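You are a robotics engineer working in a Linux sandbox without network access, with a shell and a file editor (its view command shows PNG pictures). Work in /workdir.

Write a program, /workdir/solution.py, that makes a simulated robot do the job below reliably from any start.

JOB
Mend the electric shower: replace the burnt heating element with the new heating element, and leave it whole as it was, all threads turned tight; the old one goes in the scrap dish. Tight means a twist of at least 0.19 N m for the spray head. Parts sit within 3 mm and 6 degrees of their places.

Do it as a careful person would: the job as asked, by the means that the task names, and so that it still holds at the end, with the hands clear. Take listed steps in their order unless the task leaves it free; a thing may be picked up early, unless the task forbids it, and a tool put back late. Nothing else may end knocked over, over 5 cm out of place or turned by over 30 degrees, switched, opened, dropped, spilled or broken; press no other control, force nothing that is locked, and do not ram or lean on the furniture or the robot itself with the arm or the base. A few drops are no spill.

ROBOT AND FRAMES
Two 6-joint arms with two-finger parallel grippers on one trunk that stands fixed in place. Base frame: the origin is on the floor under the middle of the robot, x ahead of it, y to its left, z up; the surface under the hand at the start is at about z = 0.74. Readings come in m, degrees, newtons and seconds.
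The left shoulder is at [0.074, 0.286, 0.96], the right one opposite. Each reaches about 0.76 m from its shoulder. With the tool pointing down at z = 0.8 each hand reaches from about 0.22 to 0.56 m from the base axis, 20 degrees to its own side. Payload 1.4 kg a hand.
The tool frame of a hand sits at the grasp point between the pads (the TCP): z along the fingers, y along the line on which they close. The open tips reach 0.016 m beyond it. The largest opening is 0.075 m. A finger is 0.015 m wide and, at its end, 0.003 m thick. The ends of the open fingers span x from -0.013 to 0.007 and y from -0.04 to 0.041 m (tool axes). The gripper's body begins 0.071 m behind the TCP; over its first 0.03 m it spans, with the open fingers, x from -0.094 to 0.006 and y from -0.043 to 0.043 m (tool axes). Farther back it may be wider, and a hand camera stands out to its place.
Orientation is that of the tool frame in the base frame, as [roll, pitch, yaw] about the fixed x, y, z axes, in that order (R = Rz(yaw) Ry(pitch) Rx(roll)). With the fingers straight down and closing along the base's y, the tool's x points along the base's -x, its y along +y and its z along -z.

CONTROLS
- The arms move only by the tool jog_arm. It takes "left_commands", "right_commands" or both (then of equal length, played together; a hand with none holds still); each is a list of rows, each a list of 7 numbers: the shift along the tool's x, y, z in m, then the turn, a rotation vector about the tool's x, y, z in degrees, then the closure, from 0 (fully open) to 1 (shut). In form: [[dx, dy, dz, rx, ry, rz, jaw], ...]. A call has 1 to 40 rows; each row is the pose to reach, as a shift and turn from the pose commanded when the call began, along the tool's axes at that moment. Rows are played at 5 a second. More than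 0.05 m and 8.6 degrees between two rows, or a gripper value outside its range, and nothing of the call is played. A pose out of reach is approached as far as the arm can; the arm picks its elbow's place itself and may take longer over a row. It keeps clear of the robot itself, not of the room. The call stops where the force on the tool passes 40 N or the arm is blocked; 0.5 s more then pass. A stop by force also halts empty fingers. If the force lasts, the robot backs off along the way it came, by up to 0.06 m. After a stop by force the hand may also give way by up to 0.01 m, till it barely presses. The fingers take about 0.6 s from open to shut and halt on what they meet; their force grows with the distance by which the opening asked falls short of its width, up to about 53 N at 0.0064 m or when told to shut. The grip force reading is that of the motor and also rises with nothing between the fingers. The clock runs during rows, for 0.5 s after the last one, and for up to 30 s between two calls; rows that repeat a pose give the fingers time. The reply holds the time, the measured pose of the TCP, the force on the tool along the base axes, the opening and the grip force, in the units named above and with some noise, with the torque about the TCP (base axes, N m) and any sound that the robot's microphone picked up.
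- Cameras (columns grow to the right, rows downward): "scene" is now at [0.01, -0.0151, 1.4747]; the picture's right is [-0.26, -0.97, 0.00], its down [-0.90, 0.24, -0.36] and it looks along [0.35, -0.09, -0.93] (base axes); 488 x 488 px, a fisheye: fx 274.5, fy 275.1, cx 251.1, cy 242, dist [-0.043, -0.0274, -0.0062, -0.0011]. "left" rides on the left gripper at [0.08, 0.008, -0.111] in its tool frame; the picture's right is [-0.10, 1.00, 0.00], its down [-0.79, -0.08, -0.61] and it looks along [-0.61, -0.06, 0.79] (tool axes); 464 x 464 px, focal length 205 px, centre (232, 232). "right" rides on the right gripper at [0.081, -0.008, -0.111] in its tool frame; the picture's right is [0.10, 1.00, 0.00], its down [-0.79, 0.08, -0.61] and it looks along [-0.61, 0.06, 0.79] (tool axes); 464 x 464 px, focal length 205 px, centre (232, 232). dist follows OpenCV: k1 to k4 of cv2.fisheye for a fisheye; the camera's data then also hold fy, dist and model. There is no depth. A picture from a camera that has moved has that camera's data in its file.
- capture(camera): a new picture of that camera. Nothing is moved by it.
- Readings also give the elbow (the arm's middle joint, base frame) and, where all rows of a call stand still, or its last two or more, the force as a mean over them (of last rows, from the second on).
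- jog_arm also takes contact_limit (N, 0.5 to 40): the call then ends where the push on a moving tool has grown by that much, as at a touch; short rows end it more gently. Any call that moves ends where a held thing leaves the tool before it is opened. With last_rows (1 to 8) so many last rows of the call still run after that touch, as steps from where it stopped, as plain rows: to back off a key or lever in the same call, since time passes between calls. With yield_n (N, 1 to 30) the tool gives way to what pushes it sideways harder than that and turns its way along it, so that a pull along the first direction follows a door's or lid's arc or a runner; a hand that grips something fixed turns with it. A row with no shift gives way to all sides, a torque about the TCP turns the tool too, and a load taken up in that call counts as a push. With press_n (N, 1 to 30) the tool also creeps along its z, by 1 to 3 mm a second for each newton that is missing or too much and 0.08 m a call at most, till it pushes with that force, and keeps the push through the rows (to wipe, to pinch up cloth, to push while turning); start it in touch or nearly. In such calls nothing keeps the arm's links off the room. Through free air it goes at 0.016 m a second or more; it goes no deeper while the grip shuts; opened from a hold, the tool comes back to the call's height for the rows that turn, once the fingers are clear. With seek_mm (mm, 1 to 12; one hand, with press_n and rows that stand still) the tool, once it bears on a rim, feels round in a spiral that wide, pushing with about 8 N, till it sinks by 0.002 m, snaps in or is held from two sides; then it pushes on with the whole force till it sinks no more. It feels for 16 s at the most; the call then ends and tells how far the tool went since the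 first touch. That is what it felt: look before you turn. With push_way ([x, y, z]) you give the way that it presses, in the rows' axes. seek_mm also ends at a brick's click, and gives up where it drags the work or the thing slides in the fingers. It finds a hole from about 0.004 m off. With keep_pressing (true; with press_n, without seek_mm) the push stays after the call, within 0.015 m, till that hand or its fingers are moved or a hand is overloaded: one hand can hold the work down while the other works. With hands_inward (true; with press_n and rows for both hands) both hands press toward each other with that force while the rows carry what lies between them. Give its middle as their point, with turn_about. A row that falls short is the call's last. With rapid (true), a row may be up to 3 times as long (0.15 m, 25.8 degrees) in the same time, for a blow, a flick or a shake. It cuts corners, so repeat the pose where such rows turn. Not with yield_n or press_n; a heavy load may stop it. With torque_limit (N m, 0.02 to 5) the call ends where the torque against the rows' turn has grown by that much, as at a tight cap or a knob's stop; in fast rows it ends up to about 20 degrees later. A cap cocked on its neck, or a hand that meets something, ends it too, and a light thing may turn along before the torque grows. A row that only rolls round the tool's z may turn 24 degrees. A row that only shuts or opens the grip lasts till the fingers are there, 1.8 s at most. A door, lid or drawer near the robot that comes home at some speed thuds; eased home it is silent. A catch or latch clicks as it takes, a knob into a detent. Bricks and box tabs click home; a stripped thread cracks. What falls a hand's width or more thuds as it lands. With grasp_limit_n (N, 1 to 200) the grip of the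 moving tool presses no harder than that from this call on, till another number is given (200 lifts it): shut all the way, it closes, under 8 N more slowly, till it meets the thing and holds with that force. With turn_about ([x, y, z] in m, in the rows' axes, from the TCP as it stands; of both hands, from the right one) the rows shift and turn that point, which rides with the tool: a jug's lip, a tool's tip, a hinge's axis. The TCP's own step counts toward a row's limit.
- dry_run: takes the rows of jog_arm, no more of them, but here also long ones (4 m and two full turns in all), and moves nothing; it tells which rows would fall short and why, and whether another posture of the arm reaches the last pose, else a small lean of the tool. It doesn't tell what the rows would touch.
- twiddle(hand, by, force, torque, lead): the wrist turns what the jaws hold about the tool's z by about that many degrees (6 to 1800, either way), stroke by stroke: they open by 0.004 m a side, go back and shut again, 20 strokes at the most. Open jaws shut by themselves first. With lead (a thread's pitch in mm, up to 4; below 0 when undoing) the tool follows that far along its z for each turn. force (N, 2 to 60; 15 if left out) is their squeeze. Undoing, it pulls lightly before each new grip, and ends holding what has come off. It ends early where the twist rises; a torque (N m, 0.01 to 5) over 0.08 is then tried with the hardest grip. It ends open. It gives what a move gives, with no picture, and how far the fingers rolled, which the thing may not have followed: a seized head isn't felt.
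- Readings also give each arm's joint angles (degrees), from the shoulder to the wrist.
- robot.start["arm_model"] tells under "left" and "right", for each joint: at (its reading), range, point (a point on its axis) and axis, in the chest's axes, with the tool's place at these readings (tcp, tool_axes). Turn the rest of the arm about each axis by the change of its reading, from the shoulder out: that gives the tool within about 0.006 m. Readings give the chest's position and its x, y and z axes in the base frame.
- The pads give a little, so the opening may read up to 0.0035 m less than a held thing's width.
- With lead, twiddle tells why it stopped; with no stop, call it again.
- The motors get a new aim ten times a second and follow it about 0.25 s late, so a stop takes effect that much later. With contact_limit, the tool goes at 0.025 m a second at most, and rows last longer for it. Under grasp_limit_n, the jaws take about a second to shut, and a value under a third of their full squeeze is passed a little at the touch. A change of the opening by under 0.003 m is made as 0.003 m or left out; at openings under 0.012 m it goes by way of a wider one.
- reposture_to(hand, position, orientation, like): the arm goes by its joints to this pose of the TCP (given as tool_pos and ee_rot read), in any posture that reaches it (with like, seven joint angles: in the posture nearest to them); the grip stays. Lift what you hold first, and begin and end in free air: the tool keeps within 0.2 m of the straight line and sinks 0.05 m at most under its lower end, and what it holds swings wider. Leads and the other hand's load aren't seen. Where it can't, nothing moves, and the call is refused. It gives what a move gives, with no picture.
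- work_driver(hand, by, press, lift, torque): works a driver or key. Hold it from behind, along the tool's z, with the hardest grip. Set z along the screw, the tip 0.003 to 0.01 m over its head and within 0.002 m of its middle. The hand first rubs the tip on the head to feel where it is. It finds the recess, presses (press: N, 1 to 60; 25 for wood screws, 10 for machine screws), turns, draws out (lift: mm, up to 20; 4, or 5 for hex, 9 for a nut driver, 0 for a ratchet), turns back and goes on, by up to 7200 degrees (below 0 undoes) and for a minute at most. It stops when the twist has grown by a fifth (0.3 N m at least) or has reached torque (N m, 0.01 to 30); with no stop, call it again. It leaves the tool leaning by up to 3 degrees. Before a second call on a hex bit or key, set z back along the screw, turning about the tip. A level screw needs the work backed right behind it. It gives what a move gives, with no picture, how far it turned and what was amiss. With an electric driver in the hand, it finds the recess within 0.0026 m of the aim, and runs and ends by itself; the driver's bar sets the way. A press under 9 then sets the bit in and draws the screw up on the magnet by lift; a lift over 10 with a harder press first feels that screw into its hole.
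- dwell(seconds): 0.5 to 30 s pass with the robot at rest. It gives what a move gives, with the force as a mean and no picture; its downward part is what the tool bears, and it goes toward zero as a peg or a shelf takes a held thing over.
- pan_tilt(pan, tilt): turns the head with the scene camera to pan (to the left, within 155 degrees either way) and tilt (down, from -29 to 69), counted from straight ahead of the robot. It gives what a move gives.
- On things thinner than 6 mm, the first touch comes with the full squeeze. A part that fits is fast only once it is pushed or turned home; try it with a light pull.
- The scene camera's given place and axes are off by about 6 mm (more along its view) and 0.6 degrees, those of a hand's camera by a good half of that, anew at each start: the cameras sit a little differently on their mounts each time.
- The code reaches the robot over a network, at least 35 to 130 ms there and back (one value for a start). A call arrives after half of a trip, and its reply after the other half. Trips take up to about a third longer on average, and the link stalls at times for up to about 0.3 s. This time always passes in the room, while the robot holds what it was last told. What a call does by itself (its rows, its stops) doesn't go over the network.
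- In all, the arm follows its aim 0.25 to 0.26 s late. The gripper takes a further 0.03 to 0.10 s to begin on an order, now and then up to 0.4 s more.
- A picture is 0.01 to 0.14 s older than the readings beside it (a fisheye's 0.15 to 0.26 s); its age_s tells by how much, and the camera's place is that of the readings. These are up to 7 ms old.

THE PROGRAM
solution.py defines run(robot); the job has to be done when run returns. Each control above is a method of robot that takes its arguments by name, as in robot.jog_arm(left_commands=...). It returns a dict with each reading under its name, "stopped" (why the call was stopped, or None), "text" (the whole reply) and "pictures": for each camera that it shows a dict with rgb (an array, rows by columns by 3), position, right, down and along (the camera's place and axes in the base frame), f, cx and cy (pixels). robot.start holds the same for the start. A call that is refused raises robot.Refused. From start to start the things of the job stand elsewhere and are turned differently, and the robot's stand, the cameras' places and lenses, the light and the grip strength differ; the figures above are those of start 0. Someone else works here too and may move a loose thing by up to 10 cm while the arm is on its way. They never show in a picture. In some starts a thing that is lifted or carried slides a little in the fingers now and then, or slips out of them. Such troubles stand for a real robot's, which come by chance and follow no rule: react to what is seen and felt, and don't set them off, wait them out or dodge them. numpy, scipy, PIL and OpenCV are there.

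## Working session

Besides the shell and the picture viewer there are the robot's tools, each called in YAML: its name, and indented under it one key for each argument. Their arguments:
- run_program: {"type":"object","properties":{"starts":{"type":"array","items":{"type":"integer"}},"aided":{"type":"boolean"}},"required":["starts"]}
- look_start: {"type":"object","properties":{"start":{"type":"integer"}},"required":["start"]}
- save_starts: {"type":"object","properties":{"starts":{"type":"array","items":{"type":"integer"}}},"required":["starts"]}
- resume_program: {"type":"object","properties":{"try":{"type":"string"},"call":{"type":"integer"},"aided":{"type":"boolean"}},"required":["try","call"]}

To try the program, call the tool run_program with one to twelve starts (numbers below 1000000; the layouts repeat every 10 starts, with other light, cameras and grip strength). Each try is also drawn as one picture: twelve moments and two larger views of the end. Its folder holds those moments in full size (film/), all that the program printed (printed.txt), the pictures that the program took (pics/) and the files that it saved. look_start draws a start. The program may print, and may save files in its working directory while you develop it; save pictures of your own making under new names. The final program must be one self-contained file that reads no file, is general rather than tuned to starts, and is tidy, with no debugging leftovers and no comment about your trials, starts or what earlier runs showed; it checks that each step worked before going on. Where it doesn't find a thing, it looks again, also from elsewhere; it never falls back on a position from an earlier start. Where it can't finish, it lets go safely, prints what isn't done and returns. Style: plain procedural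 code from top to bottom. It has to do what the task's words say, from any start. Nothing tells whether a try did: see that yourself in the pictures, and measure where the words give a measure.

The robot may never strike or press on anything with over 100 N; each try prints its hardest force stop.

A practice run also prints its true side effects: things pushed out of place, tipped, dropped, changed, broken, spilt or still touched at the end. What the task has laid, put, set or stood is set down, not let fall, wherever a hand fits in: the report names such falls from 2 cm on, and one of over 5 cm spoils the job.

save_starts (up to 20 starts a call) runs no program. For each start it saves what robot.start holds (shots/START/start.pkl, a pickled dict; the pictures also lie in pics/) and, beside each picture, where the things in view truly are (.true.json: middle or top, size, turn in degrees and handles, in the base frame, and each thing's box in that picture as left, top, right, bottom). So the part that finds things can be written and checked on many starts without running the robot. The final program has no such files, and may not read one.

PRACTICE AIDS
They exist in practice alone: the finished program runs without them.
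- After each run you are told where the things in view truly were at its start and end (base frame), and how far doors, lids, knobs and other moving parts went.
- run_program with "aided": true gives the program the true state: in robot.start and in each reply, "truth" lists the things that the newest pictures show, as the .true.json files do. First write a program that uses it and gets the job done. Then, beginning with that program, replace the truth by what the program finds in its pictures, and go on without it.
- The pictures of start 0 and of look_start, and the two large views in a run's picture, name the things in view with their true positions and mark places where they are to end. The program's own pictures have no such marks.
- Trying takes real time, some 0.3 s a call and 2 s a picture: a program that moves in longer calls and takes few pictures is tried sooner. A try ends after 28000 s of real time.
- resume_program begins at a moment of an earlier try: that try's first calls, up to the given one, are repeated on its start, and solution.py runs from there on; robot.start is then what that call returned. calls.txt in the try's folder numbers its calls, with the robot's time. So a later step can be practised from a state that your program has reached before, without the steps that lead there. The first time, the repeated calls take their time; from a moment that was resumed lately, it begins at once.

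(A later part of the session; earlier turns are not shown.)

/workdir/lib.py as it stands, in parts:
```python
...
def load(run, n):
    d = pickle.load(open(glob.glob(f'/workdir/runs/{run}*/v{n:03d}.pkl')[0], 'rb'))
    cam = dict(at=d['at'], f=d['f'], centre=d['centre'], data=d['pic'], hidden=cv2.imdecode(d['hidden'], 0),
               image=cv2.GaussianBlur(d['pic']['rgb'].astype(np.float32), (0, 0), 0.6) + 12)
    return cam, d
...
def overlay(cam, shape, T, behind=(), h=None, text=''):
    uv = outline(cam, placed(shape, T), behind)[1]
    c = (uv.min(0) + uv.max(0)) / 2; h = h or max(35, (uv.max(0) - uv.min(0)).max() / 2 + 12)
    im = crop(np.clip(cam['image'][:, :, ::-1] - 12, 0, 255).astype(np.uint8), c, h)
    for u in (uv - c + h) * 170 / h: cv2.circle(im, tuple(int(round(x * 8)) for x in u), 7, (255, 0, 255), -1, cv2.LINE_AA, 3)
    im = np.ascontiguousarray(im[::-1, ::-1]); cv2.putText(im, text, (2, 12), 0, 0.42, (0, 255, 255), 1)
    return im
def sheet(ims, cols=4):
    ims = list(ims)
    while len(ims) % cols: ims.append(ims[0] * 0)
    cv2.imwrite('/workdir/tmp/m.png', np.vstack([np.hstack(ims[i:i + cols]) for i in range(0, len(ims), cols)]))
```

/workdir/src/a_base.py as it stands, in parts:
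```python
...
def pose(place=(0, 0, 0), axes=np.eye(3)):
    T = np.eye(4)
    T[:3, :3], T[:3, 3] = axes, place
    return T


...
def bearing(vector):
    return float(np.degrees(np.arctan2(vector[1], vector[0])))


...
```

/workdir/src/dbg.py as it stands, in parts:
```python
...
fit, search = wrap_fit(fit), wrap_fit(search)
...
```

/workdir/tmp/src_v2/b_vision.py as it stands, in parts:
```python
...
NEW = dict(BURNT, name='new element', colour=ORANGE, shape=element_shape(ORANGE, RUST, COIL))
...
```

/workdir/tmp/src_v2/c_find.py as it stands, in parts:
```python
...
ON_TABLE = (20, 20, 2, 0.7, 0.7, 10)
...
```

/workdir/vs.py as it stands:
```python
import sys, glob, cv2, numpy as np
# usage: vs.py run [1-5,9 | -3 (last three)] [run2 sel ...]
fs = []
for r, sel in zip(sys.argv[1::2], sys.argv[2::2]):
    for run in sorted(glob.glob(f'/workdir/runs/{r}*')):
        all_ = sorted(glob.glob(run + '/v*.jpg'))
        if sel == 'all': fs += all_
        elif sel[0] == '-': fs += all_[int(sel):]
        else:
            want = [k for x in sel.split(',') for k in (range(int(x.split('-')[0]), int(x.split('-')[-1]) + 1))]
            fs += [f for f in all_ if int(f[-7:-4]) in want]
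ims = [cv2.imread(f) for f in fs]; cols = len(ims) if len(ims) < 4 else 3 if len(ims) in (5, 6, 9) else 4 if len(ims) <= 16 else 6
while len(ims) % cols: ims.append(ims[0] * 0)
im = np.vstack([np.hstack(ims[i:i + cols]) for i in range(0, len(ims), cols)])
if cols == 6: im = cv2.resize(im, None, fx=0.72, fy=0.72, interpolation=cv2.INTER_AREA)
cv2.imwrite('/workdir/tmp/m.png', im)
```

View /workdir/tmp/m.png

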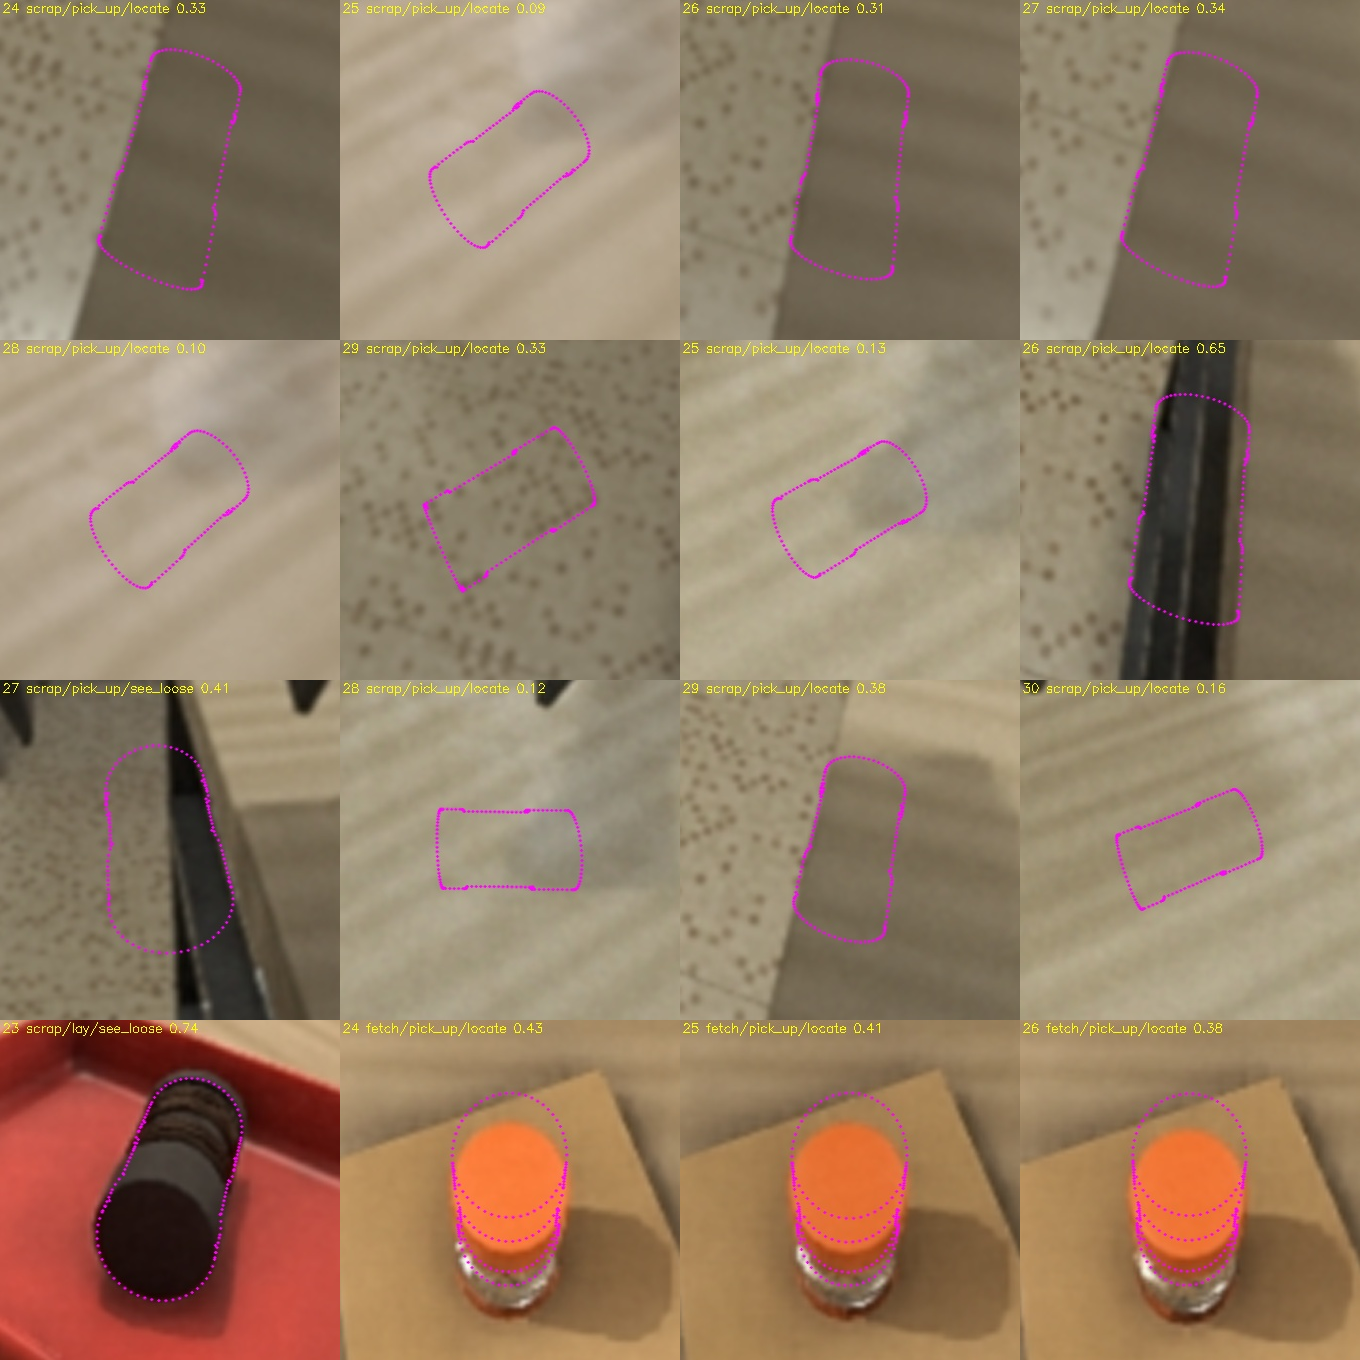

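```bash
cd /workdir && grep -E "^v.*(locate|pick_up/see_loose)" runs/032_start*/log.txt | grep -v scrap | sed 's/runs.032_//; s/log.txt://' | cut -c1-110 | head -50; cat > tmp/t1.py <<'EOF'
from lib import *
def f(T): return f"{T[:3, 3] * 1000} yaw{bearing(T[:3, 0]):.1f} tilt{np.degrees(T[:2, 2])}"
ims = []
cam, d = load('032_start9', 24)
T, s = fit(cam, NEW['shape'], pose((-0.005, -0.001, 0)) @ d['T'], ON_TABLE); print(f(T), s); ims.append(overlay(cam, NEW['shape'], T, text=f'{s:.2f}'))
for run, n in (('032_start2', 23), ('032_start5', 23), ('032_start0', 27), ('032_start7', 29), ('032_start6', 22)):
    cam, d = load(run, n); ims.append(overlay(cam, d['shape'], d['T'], h=90, text=run))
sheet(ims, 3)
EOF
python3 - < tmp/t1.py
```

```text
start0/v15 fetch/pick_up/locate share 0.71 [ 221.4 -228.3  738. ] yaw0.0 tilt[-0.  0.]
start0/v16 fetch/pick_up/see_loose share 0.70 [ 220.4 -228.6  739. ] yaw-0.0 tilt[0.1 0.1]
start0/v28 fetch/pick_up/locate share 0.71 [ 505.7 -327.8  745.7] yaw-0.1 tilt[0.3 0.1]
start0/v29 fetch/pick_up/see_loose share 0.74 [ 505.7 -327.1  744.9] yaw0.2 tilt[0.1 0.3]
start0/v39 fetch/pick_up/see_loose share 0.86 [ 260.3 -107.8  737.9] yaw133.6 tilt[ 0.9 -0.3]
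start0/v46 fetch/pick_up/see_loose share 0.75 [ 300.5 -400.6  737.9] yaw67.4 tilt[ 0.5 -0. ]
start0/v53 fetch/pick_up/see_loose share 0.79 [ 270.9 -249.6  738.8] yaw-10.7 tilt[ 0.3 -0.1]
start1/v26 fetch/pick_up/locate share 0.57 [ 508.2 -311.1  750.4] yaw-96.0 tilt[ 0.6 57.3]
start1/v27 fetch/pick_up/see_loose share 0.75 [ 505.5 -310.6  749. ] yaw-99.9 tilt[ 0.6 57.3]
start6/v27 fetch/pick_up/locate share 0.77 [ 569.2 -137.4  753.4] yaw-114.4 tilt[-30.7 -48.4]
start6/v28 fetch/pick_up/see_loose share 0.77 [ 568.5 -136.9  752.6] yaw-109.6 tilt[-29.4 -49.2]
start6/v31 fetch/pick_up/locate share 0.64 [495.6 -89.6 752.8] yaw-57.1 tilt[ 30.  -48.8]
start6/v32 fetch/pick_up/see_loose share 0.76 [494.  -92.8 751.8] yaw140.0 tilt[ 36.4 -44.2]
start6/v47 fetch/pick_up/locate share 0.91 [ 249.6 -109.2  736.4] yaw-0.0 tilt[0.7 0.1]
start6/v48 fetch/pick_up/see_loose share 0.85 [ 250.1 -109.   735.9] yaw0.1 tilt[1.2 0.2]
start6/v59 fetch/pick_up/see_loose share 0.06 [ 294.  -411.7  740. ] yaw67.1 tilt[-0.  0.]
start7/v30 fetch/pick_up/locate share 0.71 [ 485.4 -263.4  746. ] yaw0.0 tilt[0.1 0.4]
start7/v31 fetch/pick_up/see_loose share 0.68 [ 485.6 -262.9  745.7] yaw-0.0 tilt[0.1 0.2]
start8/v24 fetch/pick_up/locate share 0.69 [ 367.5 -174.9  749.5] yaw-36.1 tilt[-49.2  29.4]
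start8/v25 fetch/pick_up/see_loose share 0.74 [ 365.9 -177.5  751.4] yaw-34.8 tilt[-49.2  29.4]
start8/v28 fetch/pick_up/locate share 0.72 [ 453.9 -180.8  748.7] yaw-89.4 tilt[-3.8 57.2]
start8/v29 fetch/pick_up/see_loose share 0.86 [ 450.5 -183.2  750.8] yaw-89.7 tilt[-3.4 57.2]
start8/v52 fetch/pick_up/locate share 0.91 [ 262.8 -106.5  739.5] yaw0.0 tilt[0.7 0.1]
start8/v53 fetch/pick_up/see_loose share 0.86 [ 262.3 -107.   738. ] yaw0.3 tilt[1.  0.2]
start8/v60 fetch/pick_up/see_loose share 0.74 [ 302.  -401.2  738.2] yaw67.3 tilt[-0.1  0.3]
start8/v69 fetch/pick_up/see_loose share 0.82 [ 270.1 -248.2  739. ] yaw103.2 tilt[0.4 0.1]
start9/v24 fetch/pick_up/locate share 0.43 [ 453.5 -321.7  744.8] yaw-0.0 tilt[-0.4  0.5]
start9/v25 fetch/pick_up/locate share 0.41 [ 453.3 -321.9  745.7] yaw0.1 tilt[-0.7  0. ]
start9/v26 fetch/pick_up/locate share 0.38 [ 454.1 -321.3  746.5] yaw0.1 tilt[-0.1 -0.4]
[ 446.9 -321.9  744.8] yaw-1.0 tilt[0.3 0.3] 0.7006830198637508
```

View /workdir/tmp/m.png

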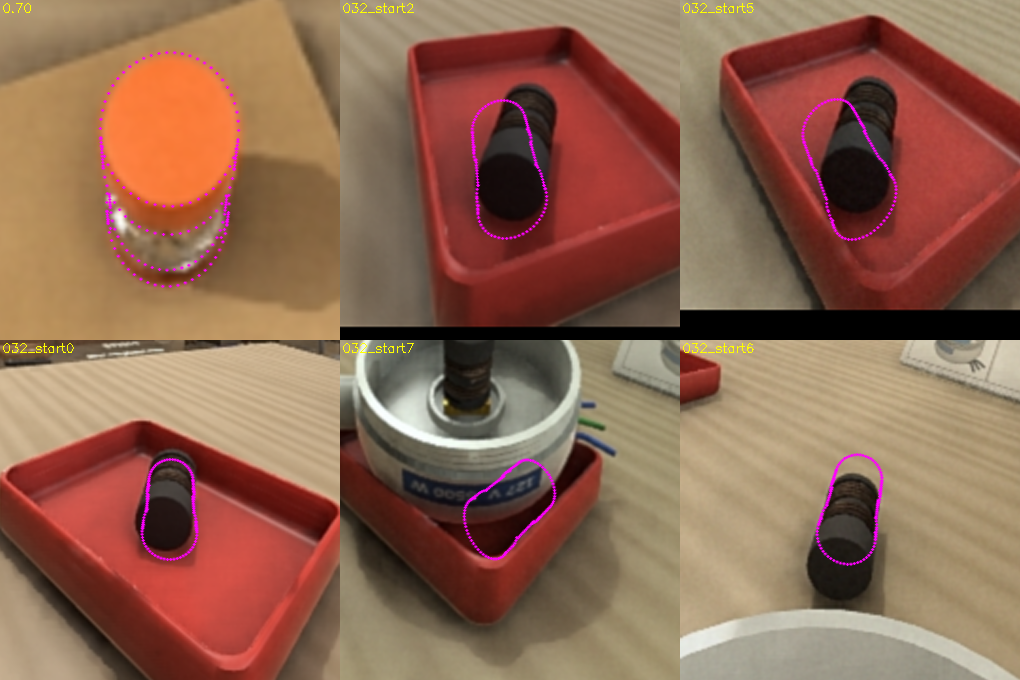

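```bash
cd /workdir && for s in 6 8; do echo "--- $s"; grep -B3 -E "TROUBLE" runs/032_start$s/log.txt | sed -E 's/ F\[[^]]*\] T\[[^]]*\]//; s/\]\[[^]]*\]/]/' | cut -c1-290; done; grep -E "set_in spray|miss" runs/032_start8/log.txt | tail -26 | grep set_in | cut -c1-100
```

```text
--- 6
v30 turn_round/set_down/see_held share 0.83 [491.1 -88.1 769.8] yaw45.4 tilt[ 36.3 -44.3]
  #208 t299 fetch/turn_round/set_down r n5 p[ 499.3 -124.3  758.6] lag[1.  0.7 8. ] w0.024 
  #209 t300 set_down/let_go/jaws r n1 p[ 506.2 -120.   759.1] lag[7.9 5.  8.5] w0.0479 
TROUBLE fit the new element a place is out of reach of the right hand
--
  #236 t342 fetch/hand_over/settle l n2 p[450.   42.7 878.6] lag[-1.   0.7 -1.9] w0.049 
  #237 t342 fit_part/fetch/hand_over l n1 p[451.6  26.1 881.7] lag[ 0.4 -0.8  5.1] w0.049 
  #238 t343 close_on/grip/jaws l n1 p[450.1  27.3 878.4] lag[-1.1  0.4  1.8] w0.0 
TROUBLE fit the new element the fingers missed the new element
--
== 10 call 277 t=392.0 electric  [0.368, -0.04, 0.77] y-73.0 t0 [0.74, 0.8] | baffle pl [0.288, -0.408, 0.752] y-113.0 t0 [0.74, 0.765] | new heati [0.373, -0.057, 0.791] y-71.0 t0 [0.766, 0.815] | heating c [0.248, -0.112, 0.768] y-47.0 t0 [0.74, 0.796] | spray hea [0.264, -0.255, 0.776] 
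  #279 t394 fetch/pick_up/jaws r n1 p[ 235.6 -382.2  983.9] lag[-0.8  1.3  0.1] w0.0746 
  #280 t396 fetch/pick_up/travel r n11 p[ 243.2 -180.7  904.7] lag[ -3.9 -55.7  73.1] w0.0746 right hand out of reach, approached as far as the arm can: row 8 (row 8: the arm would meet the other arm; short by 0.031 m and 5.0 degrees)
TROUBLE fit the heating chamber a move was stopped: out of reach
--
  #320 t443 fetch/pick_up/jaws r n1 p[369.7 -67.3 855.3] lag[ 0.9 -1.1 -2.7] w0.046 
  #321 t447 fetch/pick_up/travel r n15 p[ 284.7 -404.   811.9] lag[-0.4 -1.1  2.5] w0.046 
v59 fetch/pick_up/see_loose share 0.06 [ 294.  -411.7  740. ] yaw67.1 tilt[-0.  0.]
TROUBLE fit the baffle plate the baffle plate is not where it was
--
  #328 t454 survey/rest/travel r n6 p[ 236.1 -383.6  983.6] lag[-0.3 -0.1 -0.2] w0.075 
   dish [469.7 299.5 744. ] [101.9 132.1]
  #330 t456 pick_up/locate/travel r n7 p[ 227.4 -248.1  913. ] lag[ 0.6  0.3 27.6] w0.075 right hand out of reach, approached as far as the arm can: row 6 (row 6: the arm would meet the robot's body; short by 0.007 m and 0.0 degrees)
TROUBLE fit the baffle plate a move was stopped: out of reach
--
  #335 t460 survey/rest/travel r n5 p[ 234.5 -381.3  984.3] lag[-1.9  2.2  0.5] w0.075 
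   dish [469.9 300.  744. ] [102.3 131.5]
  #337 t463 pick_up/locate/travel r n10 p[ 185.9 -418.1  917.2] lag[-1.1 -0.7 31.8] w0.075 right hand out of reach, approached as far as the arm can: row 9 (row 9: the arm would meet the robot's body; short by 0.013 m and 0.0 degrees)
TROUBLE fit the baffle plate a move was stopped: out of reach
--- 8
  #189 t272 set_down/let_go/jaws r n1 p[ 466.2 -150.4  761.5] lag[ 0.4 -0.1  2.3] w0.0487 
  #190 t273 fetch/turn_round/set_down r n2 p[ 463.2 -150.8  800.2] lag[-2.1 -0.3 -3.2] w0.0487 
  #191 t274 fetch/pick_up/jaws r n1 p[ 464.2 -151.7  799.5] lag[-1.1 -1.2 -3.9] w0.0487 
TROUBLE fit the new element a place is out of reach of the right hand
--
== 10 call 259 t=369.1 electric  [0.369, -0.014, 0.77] y-67.0 t0 [0.74, 0.8] | baffle pl [0.324, -0.396, 0.752] y-111.0 t0 [0.74, 0.765] | new heati [0.376, -0.03, 0.791] y-66.0 t0 [0.766, 0.815] | heating c [0.278, -0.102, 0.768] y-49.0 t0 [0.74, 0.796] | spray hea [0.289, -0.243, 0.776] 
  #261 t371 fetch/pick_up/jaws r n1 p[ 267.  -380.3  981.1] lag[ 1.4  1.  -0.7] w0.075 
  #262 t373 fetch/pick_up/travel r n11 p[ 264.1 -115.   889. ] lag[ -3.4 -20.1  53.1] w0.075 right hand out of reach, approached as far as the arm can: row 9 (row 9: the arm would meet the other arm; short by 0.014 m and 2.0 degrees) the right forearm leant on something, up to 16 N
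TROUBLE fit the heating chamber a move was stopped: out of reach
--
v84 set_in/see_both/see_offered share 0.69 [360.  -39.4 798.2] yaw111.1 tilt[-0.1 -0.3]
   set_in spray head 11 [ 1.3  1.5 16.1] yaw0.1 tilt[-0.5  0.2] sight [-93.5   3.2 -35.4]
   miss [-0.7  1.5  0. ]
TROUBLE put on the spray head the spray head does not go into its seat
--
  #386 t526 fit_part/watch_shower/jaws l n1 p[247.7 345.3 982.5] lag[ 0.4 -0.6 -0.3] w0.075 
  #387 t529 fit_part/watch_shower/travel l n15 p[319.8 101.8 867.6] lag[ 0.2 -0.1  2.4] w0.075 
v85 fit_part/see_shower share 0.31 [360.  -39.6 734.8] yaw110.8 tilt[ 1.1 -2. ]
TROUBLE put on the spray head the left hand does not see the shower where it was
--
  #394 t538 fit_part/watch_shower/jaws l n1 p[247.6 344.9 983.5] lag[ 0.3 -1.   0.7] w0.075 
  #395 t541 fit_part/watch_shower/travel l n15 p[319.9 101.4 867.6] lag[ 0.3 -0.5  2.4] w0.075 
v86 fit_part/see_shower share 0.31 [363.  -40.1 734.6] yaw111.9 tilt[ 0.3 -2. ]
TROUBLE put on the spray head the left hand does not see the shower where it was
   set_in spray head 0 [ 1.8  0.3 10.3] yaw0.1 tilt[-0.3 -0.2] sight [-92.8   2.8 -37.2]
   set_in spray head 1 [-1.2  0.2 10.5] yaw-0.1 tilt[-0.4  0.2] sight [-92.9   2.8 -36.8]
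   set_in spray head 2 [-1.7 -0.1 10.7] yaw-0.0 tilt[-0.9  0.4] sight [-93.    2.7 -36.7]
   set_in spray head 3 [-1.   0.2 11.4] yaw-0.0 tilt[-0.8  1. ] sight [-93.    2.8 -36.6]
   set_in spray head 4 [-2.7  0.  10.8] yaw-0.0 tilt[-0.9  0.4] sight [-93.    2.7 -36.6]
   set_in spray head 5 [-2.4  0.1 11. ] yaw0.1 tilt[-0.8  0.2] sight [-93.    2.7 -36.5]
   set_in spray head 6 [-3.5  0.2 11.2] yaw0.1 tilt[-1.   0.4] sight [-93.1   2.7 -36.4]
   set_in spray head 7 [-5.2  1.1 15.3] yaw0.1 tilt[-1.4 -0. ] sight [-93.6   3.1 -35. ]
   set_in spray head 8 [-1.5 -0.6 16.4] yaw0.3 tilt[-0.8  0.3] sight [-93.6   2.5 -35.1]
   set_in spray head 9 [-1.7 -1.1 16.2] yaw0.2 tilt[-0.7  0.4] sight [-93.6   2.3 -35.1]
   set_in spray head 10 [ 2.6 -1.1 16.3] yaw0.1 tilt[-0.7  0.3] sight [-93.4   2.4 -35.5]
   set_in spray head 11 [ 1.3  1.5 16.1] yaw0.1 tilt[-0.5  0.2] sight [-93.5   3.2 -35.4]
```

```bash
cd /workdir && grep -E "^v3[2-9]|held |hand_over [lr]|hand_over/settle" runs/032_start6/log.txt | sed -E 's/ F\[[^]]*\] T\[[^]]*\]//; s/\]\[[^]]*\]/]/' | cut -c1-130; grep -E "set_in [a-z ]+ [0-9]+ |pins" runs/032_start[068]/log.txt | grep -v "start8.*spray" | sed 's/runs.032_//; s/log.txt://; s/sight.*//' | cut -c1-100; python3 vs.py 032_start6 32-39
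```

```text
v15 park/set_down/see_held share 0.71 [ 276.  -247.7  757.6] yaw103.2 tilt[ 0.9 -0.1]
v17 park/set_down/see_held share 0.70 [ 300.4 -400.   754.8] yaw67.0 tilt[-0.8  0.7]
v19 park/set_down/see_held share 0.83 [ 249.  -109.2  757.6] yaw134.8 tilt[-0.6  0.7]
v24 scrap/pick_up/see_held share 0.87 [454.4  24.1 776. ] yaw132.5 tilt[45.6 34.7]
v25 scrap/see_held share 0.99 [420.5 297.8 845.4] yaw-1.1 tilt[54.   0.1]
v29 fetch/pick_up/see_held share 0.86 [ 564.9 -137.3  781.1] yaw-160.7 tilt[-29.4 -49.2]
v30 turn_round/set_down/see_held share 0.83 [491.1 -88.1 769.8] yaw45.4 tilt[ 36.3 -44.3]
v32 fetch/pick_up/see_loose share 0.76 [494.  -92.8 751.8] yaw140.0 tilt[ 36.4 -44.2]
v33 fetch/pick_up/see_held share 0.84 [492.8 -94.2 780.1] yaw176.4 tilt[ 36.4 -44.3]
v34 fetch/hand_over/see_held share 0.81 [448.4 -10.9 854.4] yaw91.4 tilt[ 1.  49.9]
v35 fetch/hand_over/see_offered share 0.64 [447.7  -6.6 846.5] yaw90.8 tilt[ 0.3 49.6]
  #232 t338 fetch/hand_over/settle l n2 p[451.2  43.  883.8] lag[ 0.4 -0.   3.7] w0.049 
  #233 t339 fetch/hand_over/settle l n2 p[449.2  44.  878.1] lag[-1.3  1.   1. ] w0.049 
  #234 t340 fetch/hand_over/settle l n2 p[451.   43.4 878.9] lag[-0.7  1.1  0.2] w0.049 
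  #235 t341 fetch/hand_over/settle l n2 p[451.5  42.9 879.1] lag[-0.1  1.  -0.6] w0.049 
  #236 t342 fetch/hand_over/settle l n2 p[450.   42.7 878.6] lag[-1.   0.7 -1.9] w0.049 
  #237 t342 fit_part/fetch/hand_over l n1 p[451.6  26.1 881.7] lag[ 0.4 -0.8  5.1] w0.049 
v36 fetch/hand_over/see_held share 0.77 [450.8 -12.9 858.3] yaw87.8 tilt[ 0.  50.5]
v37 fetch/hand_over/see_offered share 0.66 [450.5  -7.8 851. ] yaw88.2 tilt[ 0.4 49.9]
  #248 t351 fetch/hand_over/settle l n2 p[453.7  42.4 886.7] lag[0.1 0.4 2.7] w0.049 
  #249 t352 fetch/hand_over/settle l n2 p[455.9  42.  885.9] lag[2.4 0.3 4.1] w0.049 
  #250 t353 fetch/hand_over/settle l n2 p[452.7  42.2 883.7] lag[1.  0.5 3.4] w0.049 
  #251 t354 fit_part/fetch/hand_over l n1 p[451.9  26.  880.1] lag[ 0.3 -0.2  4.7] w0.049 
  #254 t357 fit_part/fetch/hand_over r n3 p[447.5 -69.5 891.9] lag[-2.2  1.6 -4.2] w0.0487 
   held before [-2.6  1.   9.4]
v38 fetch/hand_over/see_held share 0.57 [449.6 -12.1 850.3] yaw89.6 tilt[ 0.8 49.1]
   held after [-4.5  0.4 14.1]
v39 fit_part/measure_pins/see_held share 0.67 [453.4 -10.  917. ] yaw87.7 tilt[-0.3 55.3]
v43 set_in/see_both/see_held share 0.62 [380.  -55.7 784.1] yaw106.1 tilt[0.8 0. ]
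v45 set_in/see_both/see_held share 0.65 [372.7 -54.6 764.6] yaw108.7 tilt[ 0.2 -0.4]
v49 fetch/pick_up/see_held share 0.79 [ 248.  -109.7  768.4] yaw0.1 tilt[1.2 0.5]
v51 set_in/see_both/see_held share 0.78 [374.  -52.4 784.9] yaw-6.4 tilt[ 0.3 -0.7]
v53 set_in/see_both/see_held share 0.75 [375.1 -51.3 769.2] yaw-5.8 tilt[0.1 0.1]
v55 set_in/see_both/see_held share 0.77 [376.1 -48.2 769.5] yaw-5.5 tilt[ 0.  -0.1]
v57 set_in/see_both/see_held share 0.77 [374.1 -49.6 763.9] yaw-5.6 tilt[0.2 0.3]
start0/  #211 t308 fit_part/measure_pins/carry r n22 p[463.5 -49.5 917.9] lag[ 0.5 -1.2 -0.5][-0.2  
start0/v31 fit_part/measure_pins/see_held share 0.66 [450.9   1.8 904.4] yaw105.0 tilt[ -0.4 -55.7]
start0/  #213 t309 fit_part/measure_pins/jaws l n1 p[249.6 342.2 985.8] lag[-1.9 -3.6  1.9][-0.2 -0.
start0/  #214 t315 fit_part/measure_pins l n24 p[461.9 -24.6 962.5] lag[0.3 1.8 5.5][-0.3 -0.7  0.2]
start0/v32 fit_part/measure_pins/see_offered share 0.93 [450.7 -17.7 909.9] yaw105.1 tilt[ -0.3 -55.
start0/   pins 114.0 [-45.7 -53.7] -71.216225
start0/v33 pins share 0.00 [450.7 -17.7 909.9] yaw-173.4 tilt[ -0.3 -55.7]
start0/  #216 t316 fit_part/measure_pins l n3 p[462.7  34.4 958.5] lag[ 1.4 -0.6  0.1][0.2 0.3 0.5] 
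start0/  #217 t321 measure_pins/rest/travel l n21 p[249.  342.7 984.1] lag[-2.5 -3.1  0.2][-0.3 -0.5
start0/   set_in new element 0 [ 0.2 -0.1 -0.6] yaw2.0 tilt[-2.  -5.9] 
start0/   set_in heating chamber 0 [ 0.4  0.3 -0.6] yaw-0.1 tilt[-0.1 -0. ] 
start0/   set_in baffle plate 0 [-0.2  0.4 -1.3] yaw0.1 tilt[ 0.  -0.3] 
start0/   set_in spray head 0 [ 0.1  0.1 14.6] yaw-0.0 tilt[-0.  -0.1] 
start0/   set_in spray head 1 [ 0.9 -0.4  8.7] yaw-0.0 tilt[-0.2 -0.8] 
start6/  #257 t362 fit_part/measure_pins/carry l n3 p[453.7  38.1 929.2] lag[ 2.7 -0.9  5.1][ 0.1 -0
start6/v39 fit_part/measure_pins/see_held share 0.67 [453.4 -10.  917. ] yaw87.7 tilt[-0.3 55.3]
start6/  #259 t364 fit_part/measure_pins/jaws r n1 p[ 236.3 -383.   984.8] lag[-0.1  0.5  1. ][ 0.3 
start6/  #260 t369 fit_part/measure_pins r n23 p[455.2  12.6 977.9] lag[-1.6 -1.1  2.6][ 0.1 -0.1  0
start6/v40 fit_part/measure_pins/see_offered share 0.92 [449.6  -1.2 921.2] yaw88.4 tilt[-0.3 55.3]
start6/   pins 9.0 [-49.4 -51.1] -72.38126
start6/v41 pins share 0.00 [449.6  -1.2 921.2] yaw120.2 tilt[-0.3 55.3]
start6/  #262 t370 fit_part/measure_pins r n2 p[456.1 -43.7 973.6] lag[ 0.2  2.7 -1.1][-0.1  0.2 -0.
start6/  #263 t375 measure_pins/rest/travel r n21 p[ 235.7 -382.6  983.7] lag[-0.7  0.9 -0.1][ 0.1 -
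start6/   set_in new element 0 [-1.1  0.5 -1.6] yaw-0.0 tilt[-0.2 -0.1] 
start6/   set_in heating chamber 0 [-1.8  0.5  4.4] yaw-0.1 tilt[-0.  -0.1] 
start6/   set_in heating chamber 1 [-0.7 -1.8  4.3] yaw-0.1 tilt[-0.3 -0.1] 
start6/   set_in heating chamber 2 [ 0.5  0.3 -0.5] yaw0.3 tilt[ 0.2 -0.2] 
start8/  #225 t319 fit_part/measure_pins/carry l n4 p[464.6  65.8 914.3] lag[ 1.8 -1.3  3.4][ 0.2 -0
start8/v34 fit_part/measure_pins/see_held share 0.62 [451.2  -8.5 913.7] yaw96.2 tilt[ 1.  55.7]
start8/  #227 t320 fit_part/measure_pins/jaws r n1 p[ 265.3 -382.2  980.9] lag[-0.3 -0.9 -0.9][-0. -
start8/  #228 t326 fit_part/measure_pins r n23 p[444.6  29.  990.9] lag[-0.9 -2.   0.8][-0.1 -0.1  0
start8/v35 fit_part/measure_pins/see_offered share 0.84 [448.7  -0.8 913.4] yaw96.2 tilt[ 1.  55.7]
start8/   pins 167.0 [-48.9 -48.2] -71.628334
start8/v36 pins share 0.00 [448.7  -0.8 913.4] yaw-131.5 tilt[ 1.  55.7]
start8/  #230 t327 fit_part/measure_pins r n3 p[445.9 -28.2 984.1] lag[ 0.2  1.4 -3.4][ 0.1  0.4 -0.
start8/  #231 t332 measure_pins/rest/travel r n20 p[ 266.6 -380.5  981.2] lag[ 1.   0.8 -0.6][0.1 0.
start8/   set_in new element 0 [0.1 0.3 1.3] yaw0.1 tilt[1.1 0. ] 
start8/   set_in new element 1 [-1.4  0.3  8. ] yaw0.1 tilt[ 1.1 -0.1] 
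start8/   set_in new element 2 [0.2 0.6 7.8] yaw0.0 tilt[0.8 0.1] 
start8/   set_in new element 3 [0.2 0.6 7.8] yaw0.1 tilt[0.6 0.1] 
start8/   set_in new element 4 [-0.4  0.3  8.4] yaw-0.1 tilt[ 0.8 -0.4] 
start8/   set_in new element 5 [0.7 0.3 2.2] yaw-0.1 tilt[ 1.2 -0.1] 
start8/   set_in heating chamber 0 [ 0.2  0.8 -0.1] yaw-0.1 tilt[-0.6 -0.4] 
start8/   set_in baffle plate 0 [0.1 1.8 5.2] yaw-0.0 tilt[-0.2 -0.4] 
start8/   set_in baffle plate 1 [0.5 0.2 2.1] yaw0.0 tilt[-0.4 -0.3] 
```

View /workdir/tmp/m.png

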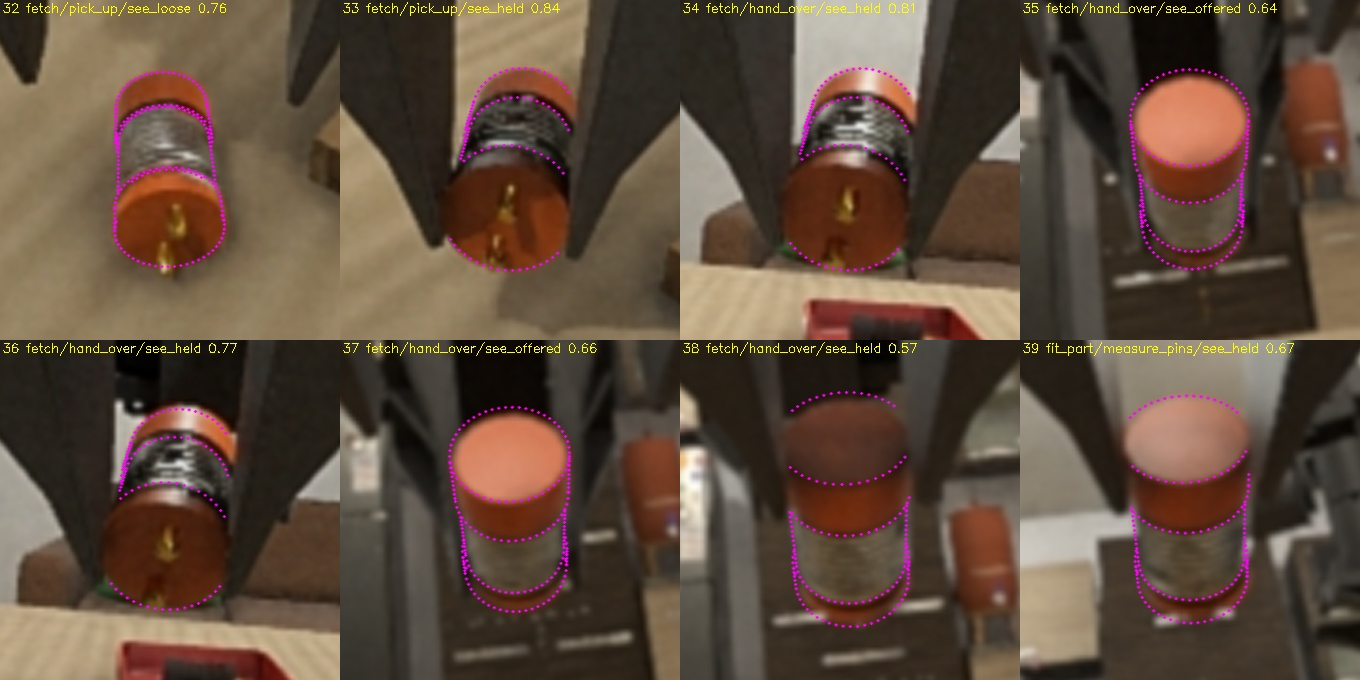

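```bash
cd /workdir && wc -l src/*.py && cat src/a_base.py
```

```text
  256 src/a_base.py
  310 src/b_vision.py
  134 src/c_find.py
  228 src/d_handle.py
   79 src/dbg.py
  408 src/e_job.py
 1415 total
"""Mend the electric shower: open it, change the heating element and close it again.

Things are found by fitting their outlines, drawn as solids of revolution, to the pictures.
Poses are 4 x 4 matrices in the base frame. Drawings are in mm, everything else is in m.
A step that does not work out raises RuntimeError and is then tried again.
"""
from functools import partial

import cv2
import numpy as np
from scipy.optimize import least_squares
from scipy.spatial.transform import Rotation

TABLE_Z = 0.74
UP = np.array([0.0, 0.0, 1.0])
JOB = {}   # the robot and what is known of the things on the table
ARMS = {}  # state of each arm


# ---------------------------------------------------------------- poses

def pose(place=(0, 0, 0), axes=np.eye(3)):
    T = np.eye(4)
    T[:3, :3], T[:3, 3] = axes, place
    return T


def turn(order, angles):
    return pose(axes=Rotation.from_euler(order, angles, degrees=True).as_matrix())


def inverse(T):
    return np.linalg.inv(T)


def apply(T, points):
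    return np.asarray(points) @ T[:3, :3].T + T[:3, 3]


def raised(T, height):
    return pose(UP * height) @ T


def gap(A, B):
    """Shift and rotation vector that lead from pose A to pose B."""
    return np.r_[B[:3, 3] - A[:3, 3], cv2.Rodrigues(B[:3, :3] @ A[:3, :3].T)[0].ravel()]


def nudged(T, change):
    return pose(T[:3, 3] + change[:3], cv2.Rodrigues(np.array(change[3:], float))[0] @ T[:3, :3])


def length(vector):
    return float(np.linalg.norm(vector))


def unit(vectors):
    return vectors / (np.linalg.norm(vectors, axis=-1, keepdims=True) + 1e-12)


def bearing(vector):
    return float(np.degrees(np.arctan2(vector[1], vector[0])))


def wrapped(angle, period=360):
    return (angle + period / 2) % period - period / 2


def upright(place, yaw=0.0):
    return pose(place) @ turn('z', yaw)


def tilt(T):
    return float(np.degrees(np.arccos(np.clip(T[2, 2], -1, 1))))


def require(condition, trouble):
    if not condition:
        raise RuntimeError(trouble)


# ---------------------------------------------------------------- arms

JOINTS = [0, 1, 3, 4, 5, 6]
STIFFNESS = np.array([80, 80, 80, 10, 10, 10.0])  # N m per radian
PAD = np.array([-0.0025, 0.0, 0.010])             # middle of the finger pads in the tool frame
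OPEN = 0.075
OTHER = {'left': 'right', 'right': 'left'}
REST = {'left': (0.25, 0.34, 0.97), 'right': (0.25, -0.38, 0.97)}
MOUNT = {'left': pose((0.080, 0.008, -0.111)) @ turn('xyz', (-37.76, 0, 95.59)),
         'right': pose((0.081, -0.008, -0.111)) @ turn('xyz', (-37.76, 0, 84.41))}


def pointing(place, yaw, lean=0.0):
    """Tool pose with the pads at a place and the fingers down, leaning toward the yaw."""
    return pose(place) @ turn('yz', (180 - lean, yaw)) @ pose(-PAD)


def set_up(robot):
    start = robot.start
    chest = pose(start['chest position'], np.array(start['chest axes']).T)
    JOB.clear()
    JOB.update(robot=robot, heard='')
    for hand in OTHER:
        model = start['arm_model'][hand]
        axis, point, at, limits = (np.array(model[key], float)[JOINTS] for key in ('axis', 'point', 'at', 'range'))
        axes = Rotation.from_matrix(np.array(model['tool_axes']).T).as_matrix()
        ARMS[hand] = dict(axis=unit(axis @ chest[:3, :3].T), point=apply(chest, point), at=np.radians(at),
                          limits=np.radians(limits), tool=chest @ pose(model['tcp'], axes),
                          offset=np.zeros(6), mount=MOUNT[hand], jaw=0.0, part=None, held=None)
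    take_readings(start)
    for hand in OTHER:
        aim_where_it_is(hand)


def forward(hand, angles):
    """Tool pose and Jacobian for these joint angles."""
    arm, T, axes, points = ARMS[hand], np.eye(4), [], []
    for axis, point, angle in zip(arm['axis'], arm['point'], angles - arm['at']):
        axes.append(T[:3, :3] @ axis)
        points.append(apply(T, point))
        R = cv2.Rodrigues(axis * angle)[0]
        T = T @ pose(point - R @ point, R)
    T = T @ arm['tool']
    return T, np.hstack([np.cross(axes, T[:3, 3] - np.array(points)), axes]).T


def solve(hand, goal, angles, margin=-10):
    """Joint angles for a tool pose, a margin away from the stops, and whether they reach it."""
    arm = ARMS[hand]
    low, high = (arm['limits'] + arm['offset'][:, None] + np.radians([margin, -margin])).T
    low[2] = max(low[2], np.radians(2 + 2 * margin))
    weight = np.array([1, 1, 1, 0.2, 0.2, 0.2])
    for _ in range(40):
        T, J = forward(hand, angles)
        miss, J = gap(T, goal) * weight, J * weight[:, None]
        if length(miss) < 2e-5:
            break
        change = np.linalg.solve(J.T @ J + 1e-5 * np.eye(6), J.T @ miss)
        angles = np.clip(angles + change / max(1, length(change) / 0.4), low, high)
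    return angles, length(miss) < 5e-4


def reachable(hand, *goals, margin=6):
    arm = ARMS[hand]
    return all(solve(hand, goal, np.radians([facing(hand, goal[:3, 3]), 10, 100, 50, 90, 0]) + arm['offset'], margin)[1]
               for goal in goals)


def facing(hand, place):
    """Direction in which the arm stretches to get to a place."""
    return bearing(place[:2] - ARMS[hand]['point'][0][:2])


def take_readings(reply):
    for hand, arm in ARMS.items():
        read = pose(reply[hand + '_tool_pos']) @ turn('xyz', reply[hand + '_ee_rot'])
        arm['angles'] = solve(hand, read, np.radians(reply[hand + '_joint angles'])[JOINTS])[0]
        arm['width'] = reply[hand + '_width']
    JOB['reply'] = reply
    JOB['heard'] += ' '.join(line for line in reply['text'].splitlines() if line.startswith('heard'))


def tool(hand):
    """Where the tool truly is: the joint readings corrected by their measured offsets."""
    return forward(hand, ARMS[hand]['angles'] + ARMS[hand]['offset'])[0]


def aim_where_it_is(hand):
    arm = ARMS[hand]
    arm.update(sent=forward(hand, arm['angles'])[0], aim=tool(hand), push=np.zeros(3))


def path(hand, *goals, push=(0, 0, 0), step=0.03, swing=6.0):
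    """Motor poses from the present aim through the goals, while the soft joints build up a push."""
    arm, stations = ARMS[hand], []
    least = length(push - arm['push']) / 3 / len(goals)
    for start, goal in zip((arm['aim'],) + goals, goals):
        change = gap(start, goal)
        count = int(least + max(length(change[:3]) / step, np.degrees(length(change[3:])) / swing)) + 1
        stations += [nudged(start, change * (k + 1) / count) for k in range(count)]
    angles, poses = arm['angles'] + arm['offset'], []
    for station, force in zip(stations, np.linspace(arm['push'], push, len(stations) + 1)[1:]):
        angles, reached = solve(hand, station, angles, 2)
        poses.append(forward(hand, angles - arm['offset'] + force @ forward(hand, angles)[1][:3] / STIFFNESS)[0])
    require(reached, f'a place is out of reach of the {hand} hand')
    arm.update(aim=goals[-1], push=np.array(push, float))
    return poses


def rows(hand, poses):
    changes = [gap(np.eye(4), inverse(ARMS[hand]['sent']) @ T) for T in poses]
    return {hand + '_commands': [np.r_[x[:3], np.degrees(x[3:]), ARMS[hand]['jaw']].tolist() for x in changes]}


def play(paths, **options):
    """Run the paths of one or both hands; returns why they were stopped, if a limit was asked for."""
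    count = max(len(poses) for poses in paths.values())
    for first in range(0, count, 40):
        pieces = {hand: (poses + poses[-1:] * count)[first:min(first + 40, count)] for hand, poses in paths.items()}
        commands = {key: value for hand in paths for key, value in rows(hand, pieces[hand]).items()}
        for hand in paths:
            ARMS[hand]['sent'] = pieces[hand][-1]
        take_readings(JOB['robot'].jog_arm(**commands, **options))
        stopped = JOB['reply']['stopped'] or ('out of reach' if 'out of reach' in JOB['reply']['text'] else None)
        if stopped:
            for hand in paths:
                aim_where_it_is(hand)
            require(options, f'a move was stopped: {stopped}')
            return stopped
    return None


def move(hand, *goals, **how):
    play({hand: path(hand, *goals, **how)})


def jaws(hand, opening):
    ARMS[hand]['jaw'] = float(np.clip(1 - opening / OPEN, 0, 1))
    play({hand: [ARMS[hand]['sent']]})


def grip(hand, width, name):
    jaws(hand, 0)
    require(-0.006 < ARMS[hand]['width'] - width < 0.003, f'the fingers missed the {name}')


def within_reach(hand, T, margin=3):
    """The pose itself or, where the arm does not get there, the nearest one toward its shoulder."""
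    back = apply(turn('z', facing(hand, T[:3, 3])), (-0.01, 0, 0))
    return next((pose(back * k) @ T for k in range(25) if reachable(hand, pose(back * k) @ T, margin=margin)), T)


def travel(hand, goal, height):
    """Go to a pose by way of a safe height."""
    start = ARMS[hand]['aim']
    stations = [within_reach(hand, raised(T, height - T[2, 3])) for T in (start, goal) if T[2, 3] < height - 0.002]
    move(hand, *stations, goal, step=0.035)


def settle(hand, goal, tolerance=0.001, way=UP):
    """Come to a pose along a way, aiming off until friction leaves the tool on that line."""
    aim = goal
    for _ in range(5):
        move(hand, pose(way * 0.008) @ aim, aim, step=0.02)
        miss = gap(tool(hand), goal)
        if length(np.cross(miss[:3], way)) < tolerance:
            return nudged(aim, 0.5 * miss) @ inverse(goal)
        aim = nudged(aim, 0.8 * miss)
    return aim @ inverse(goal)


def rest(*hands):
    for hand in hands:
        if length(ARMS[hand]['aim'][:3, 3] - REST[hand]) > 0.03:
            travel(hand, pointing(REST[hand], 0), 0.9)
```

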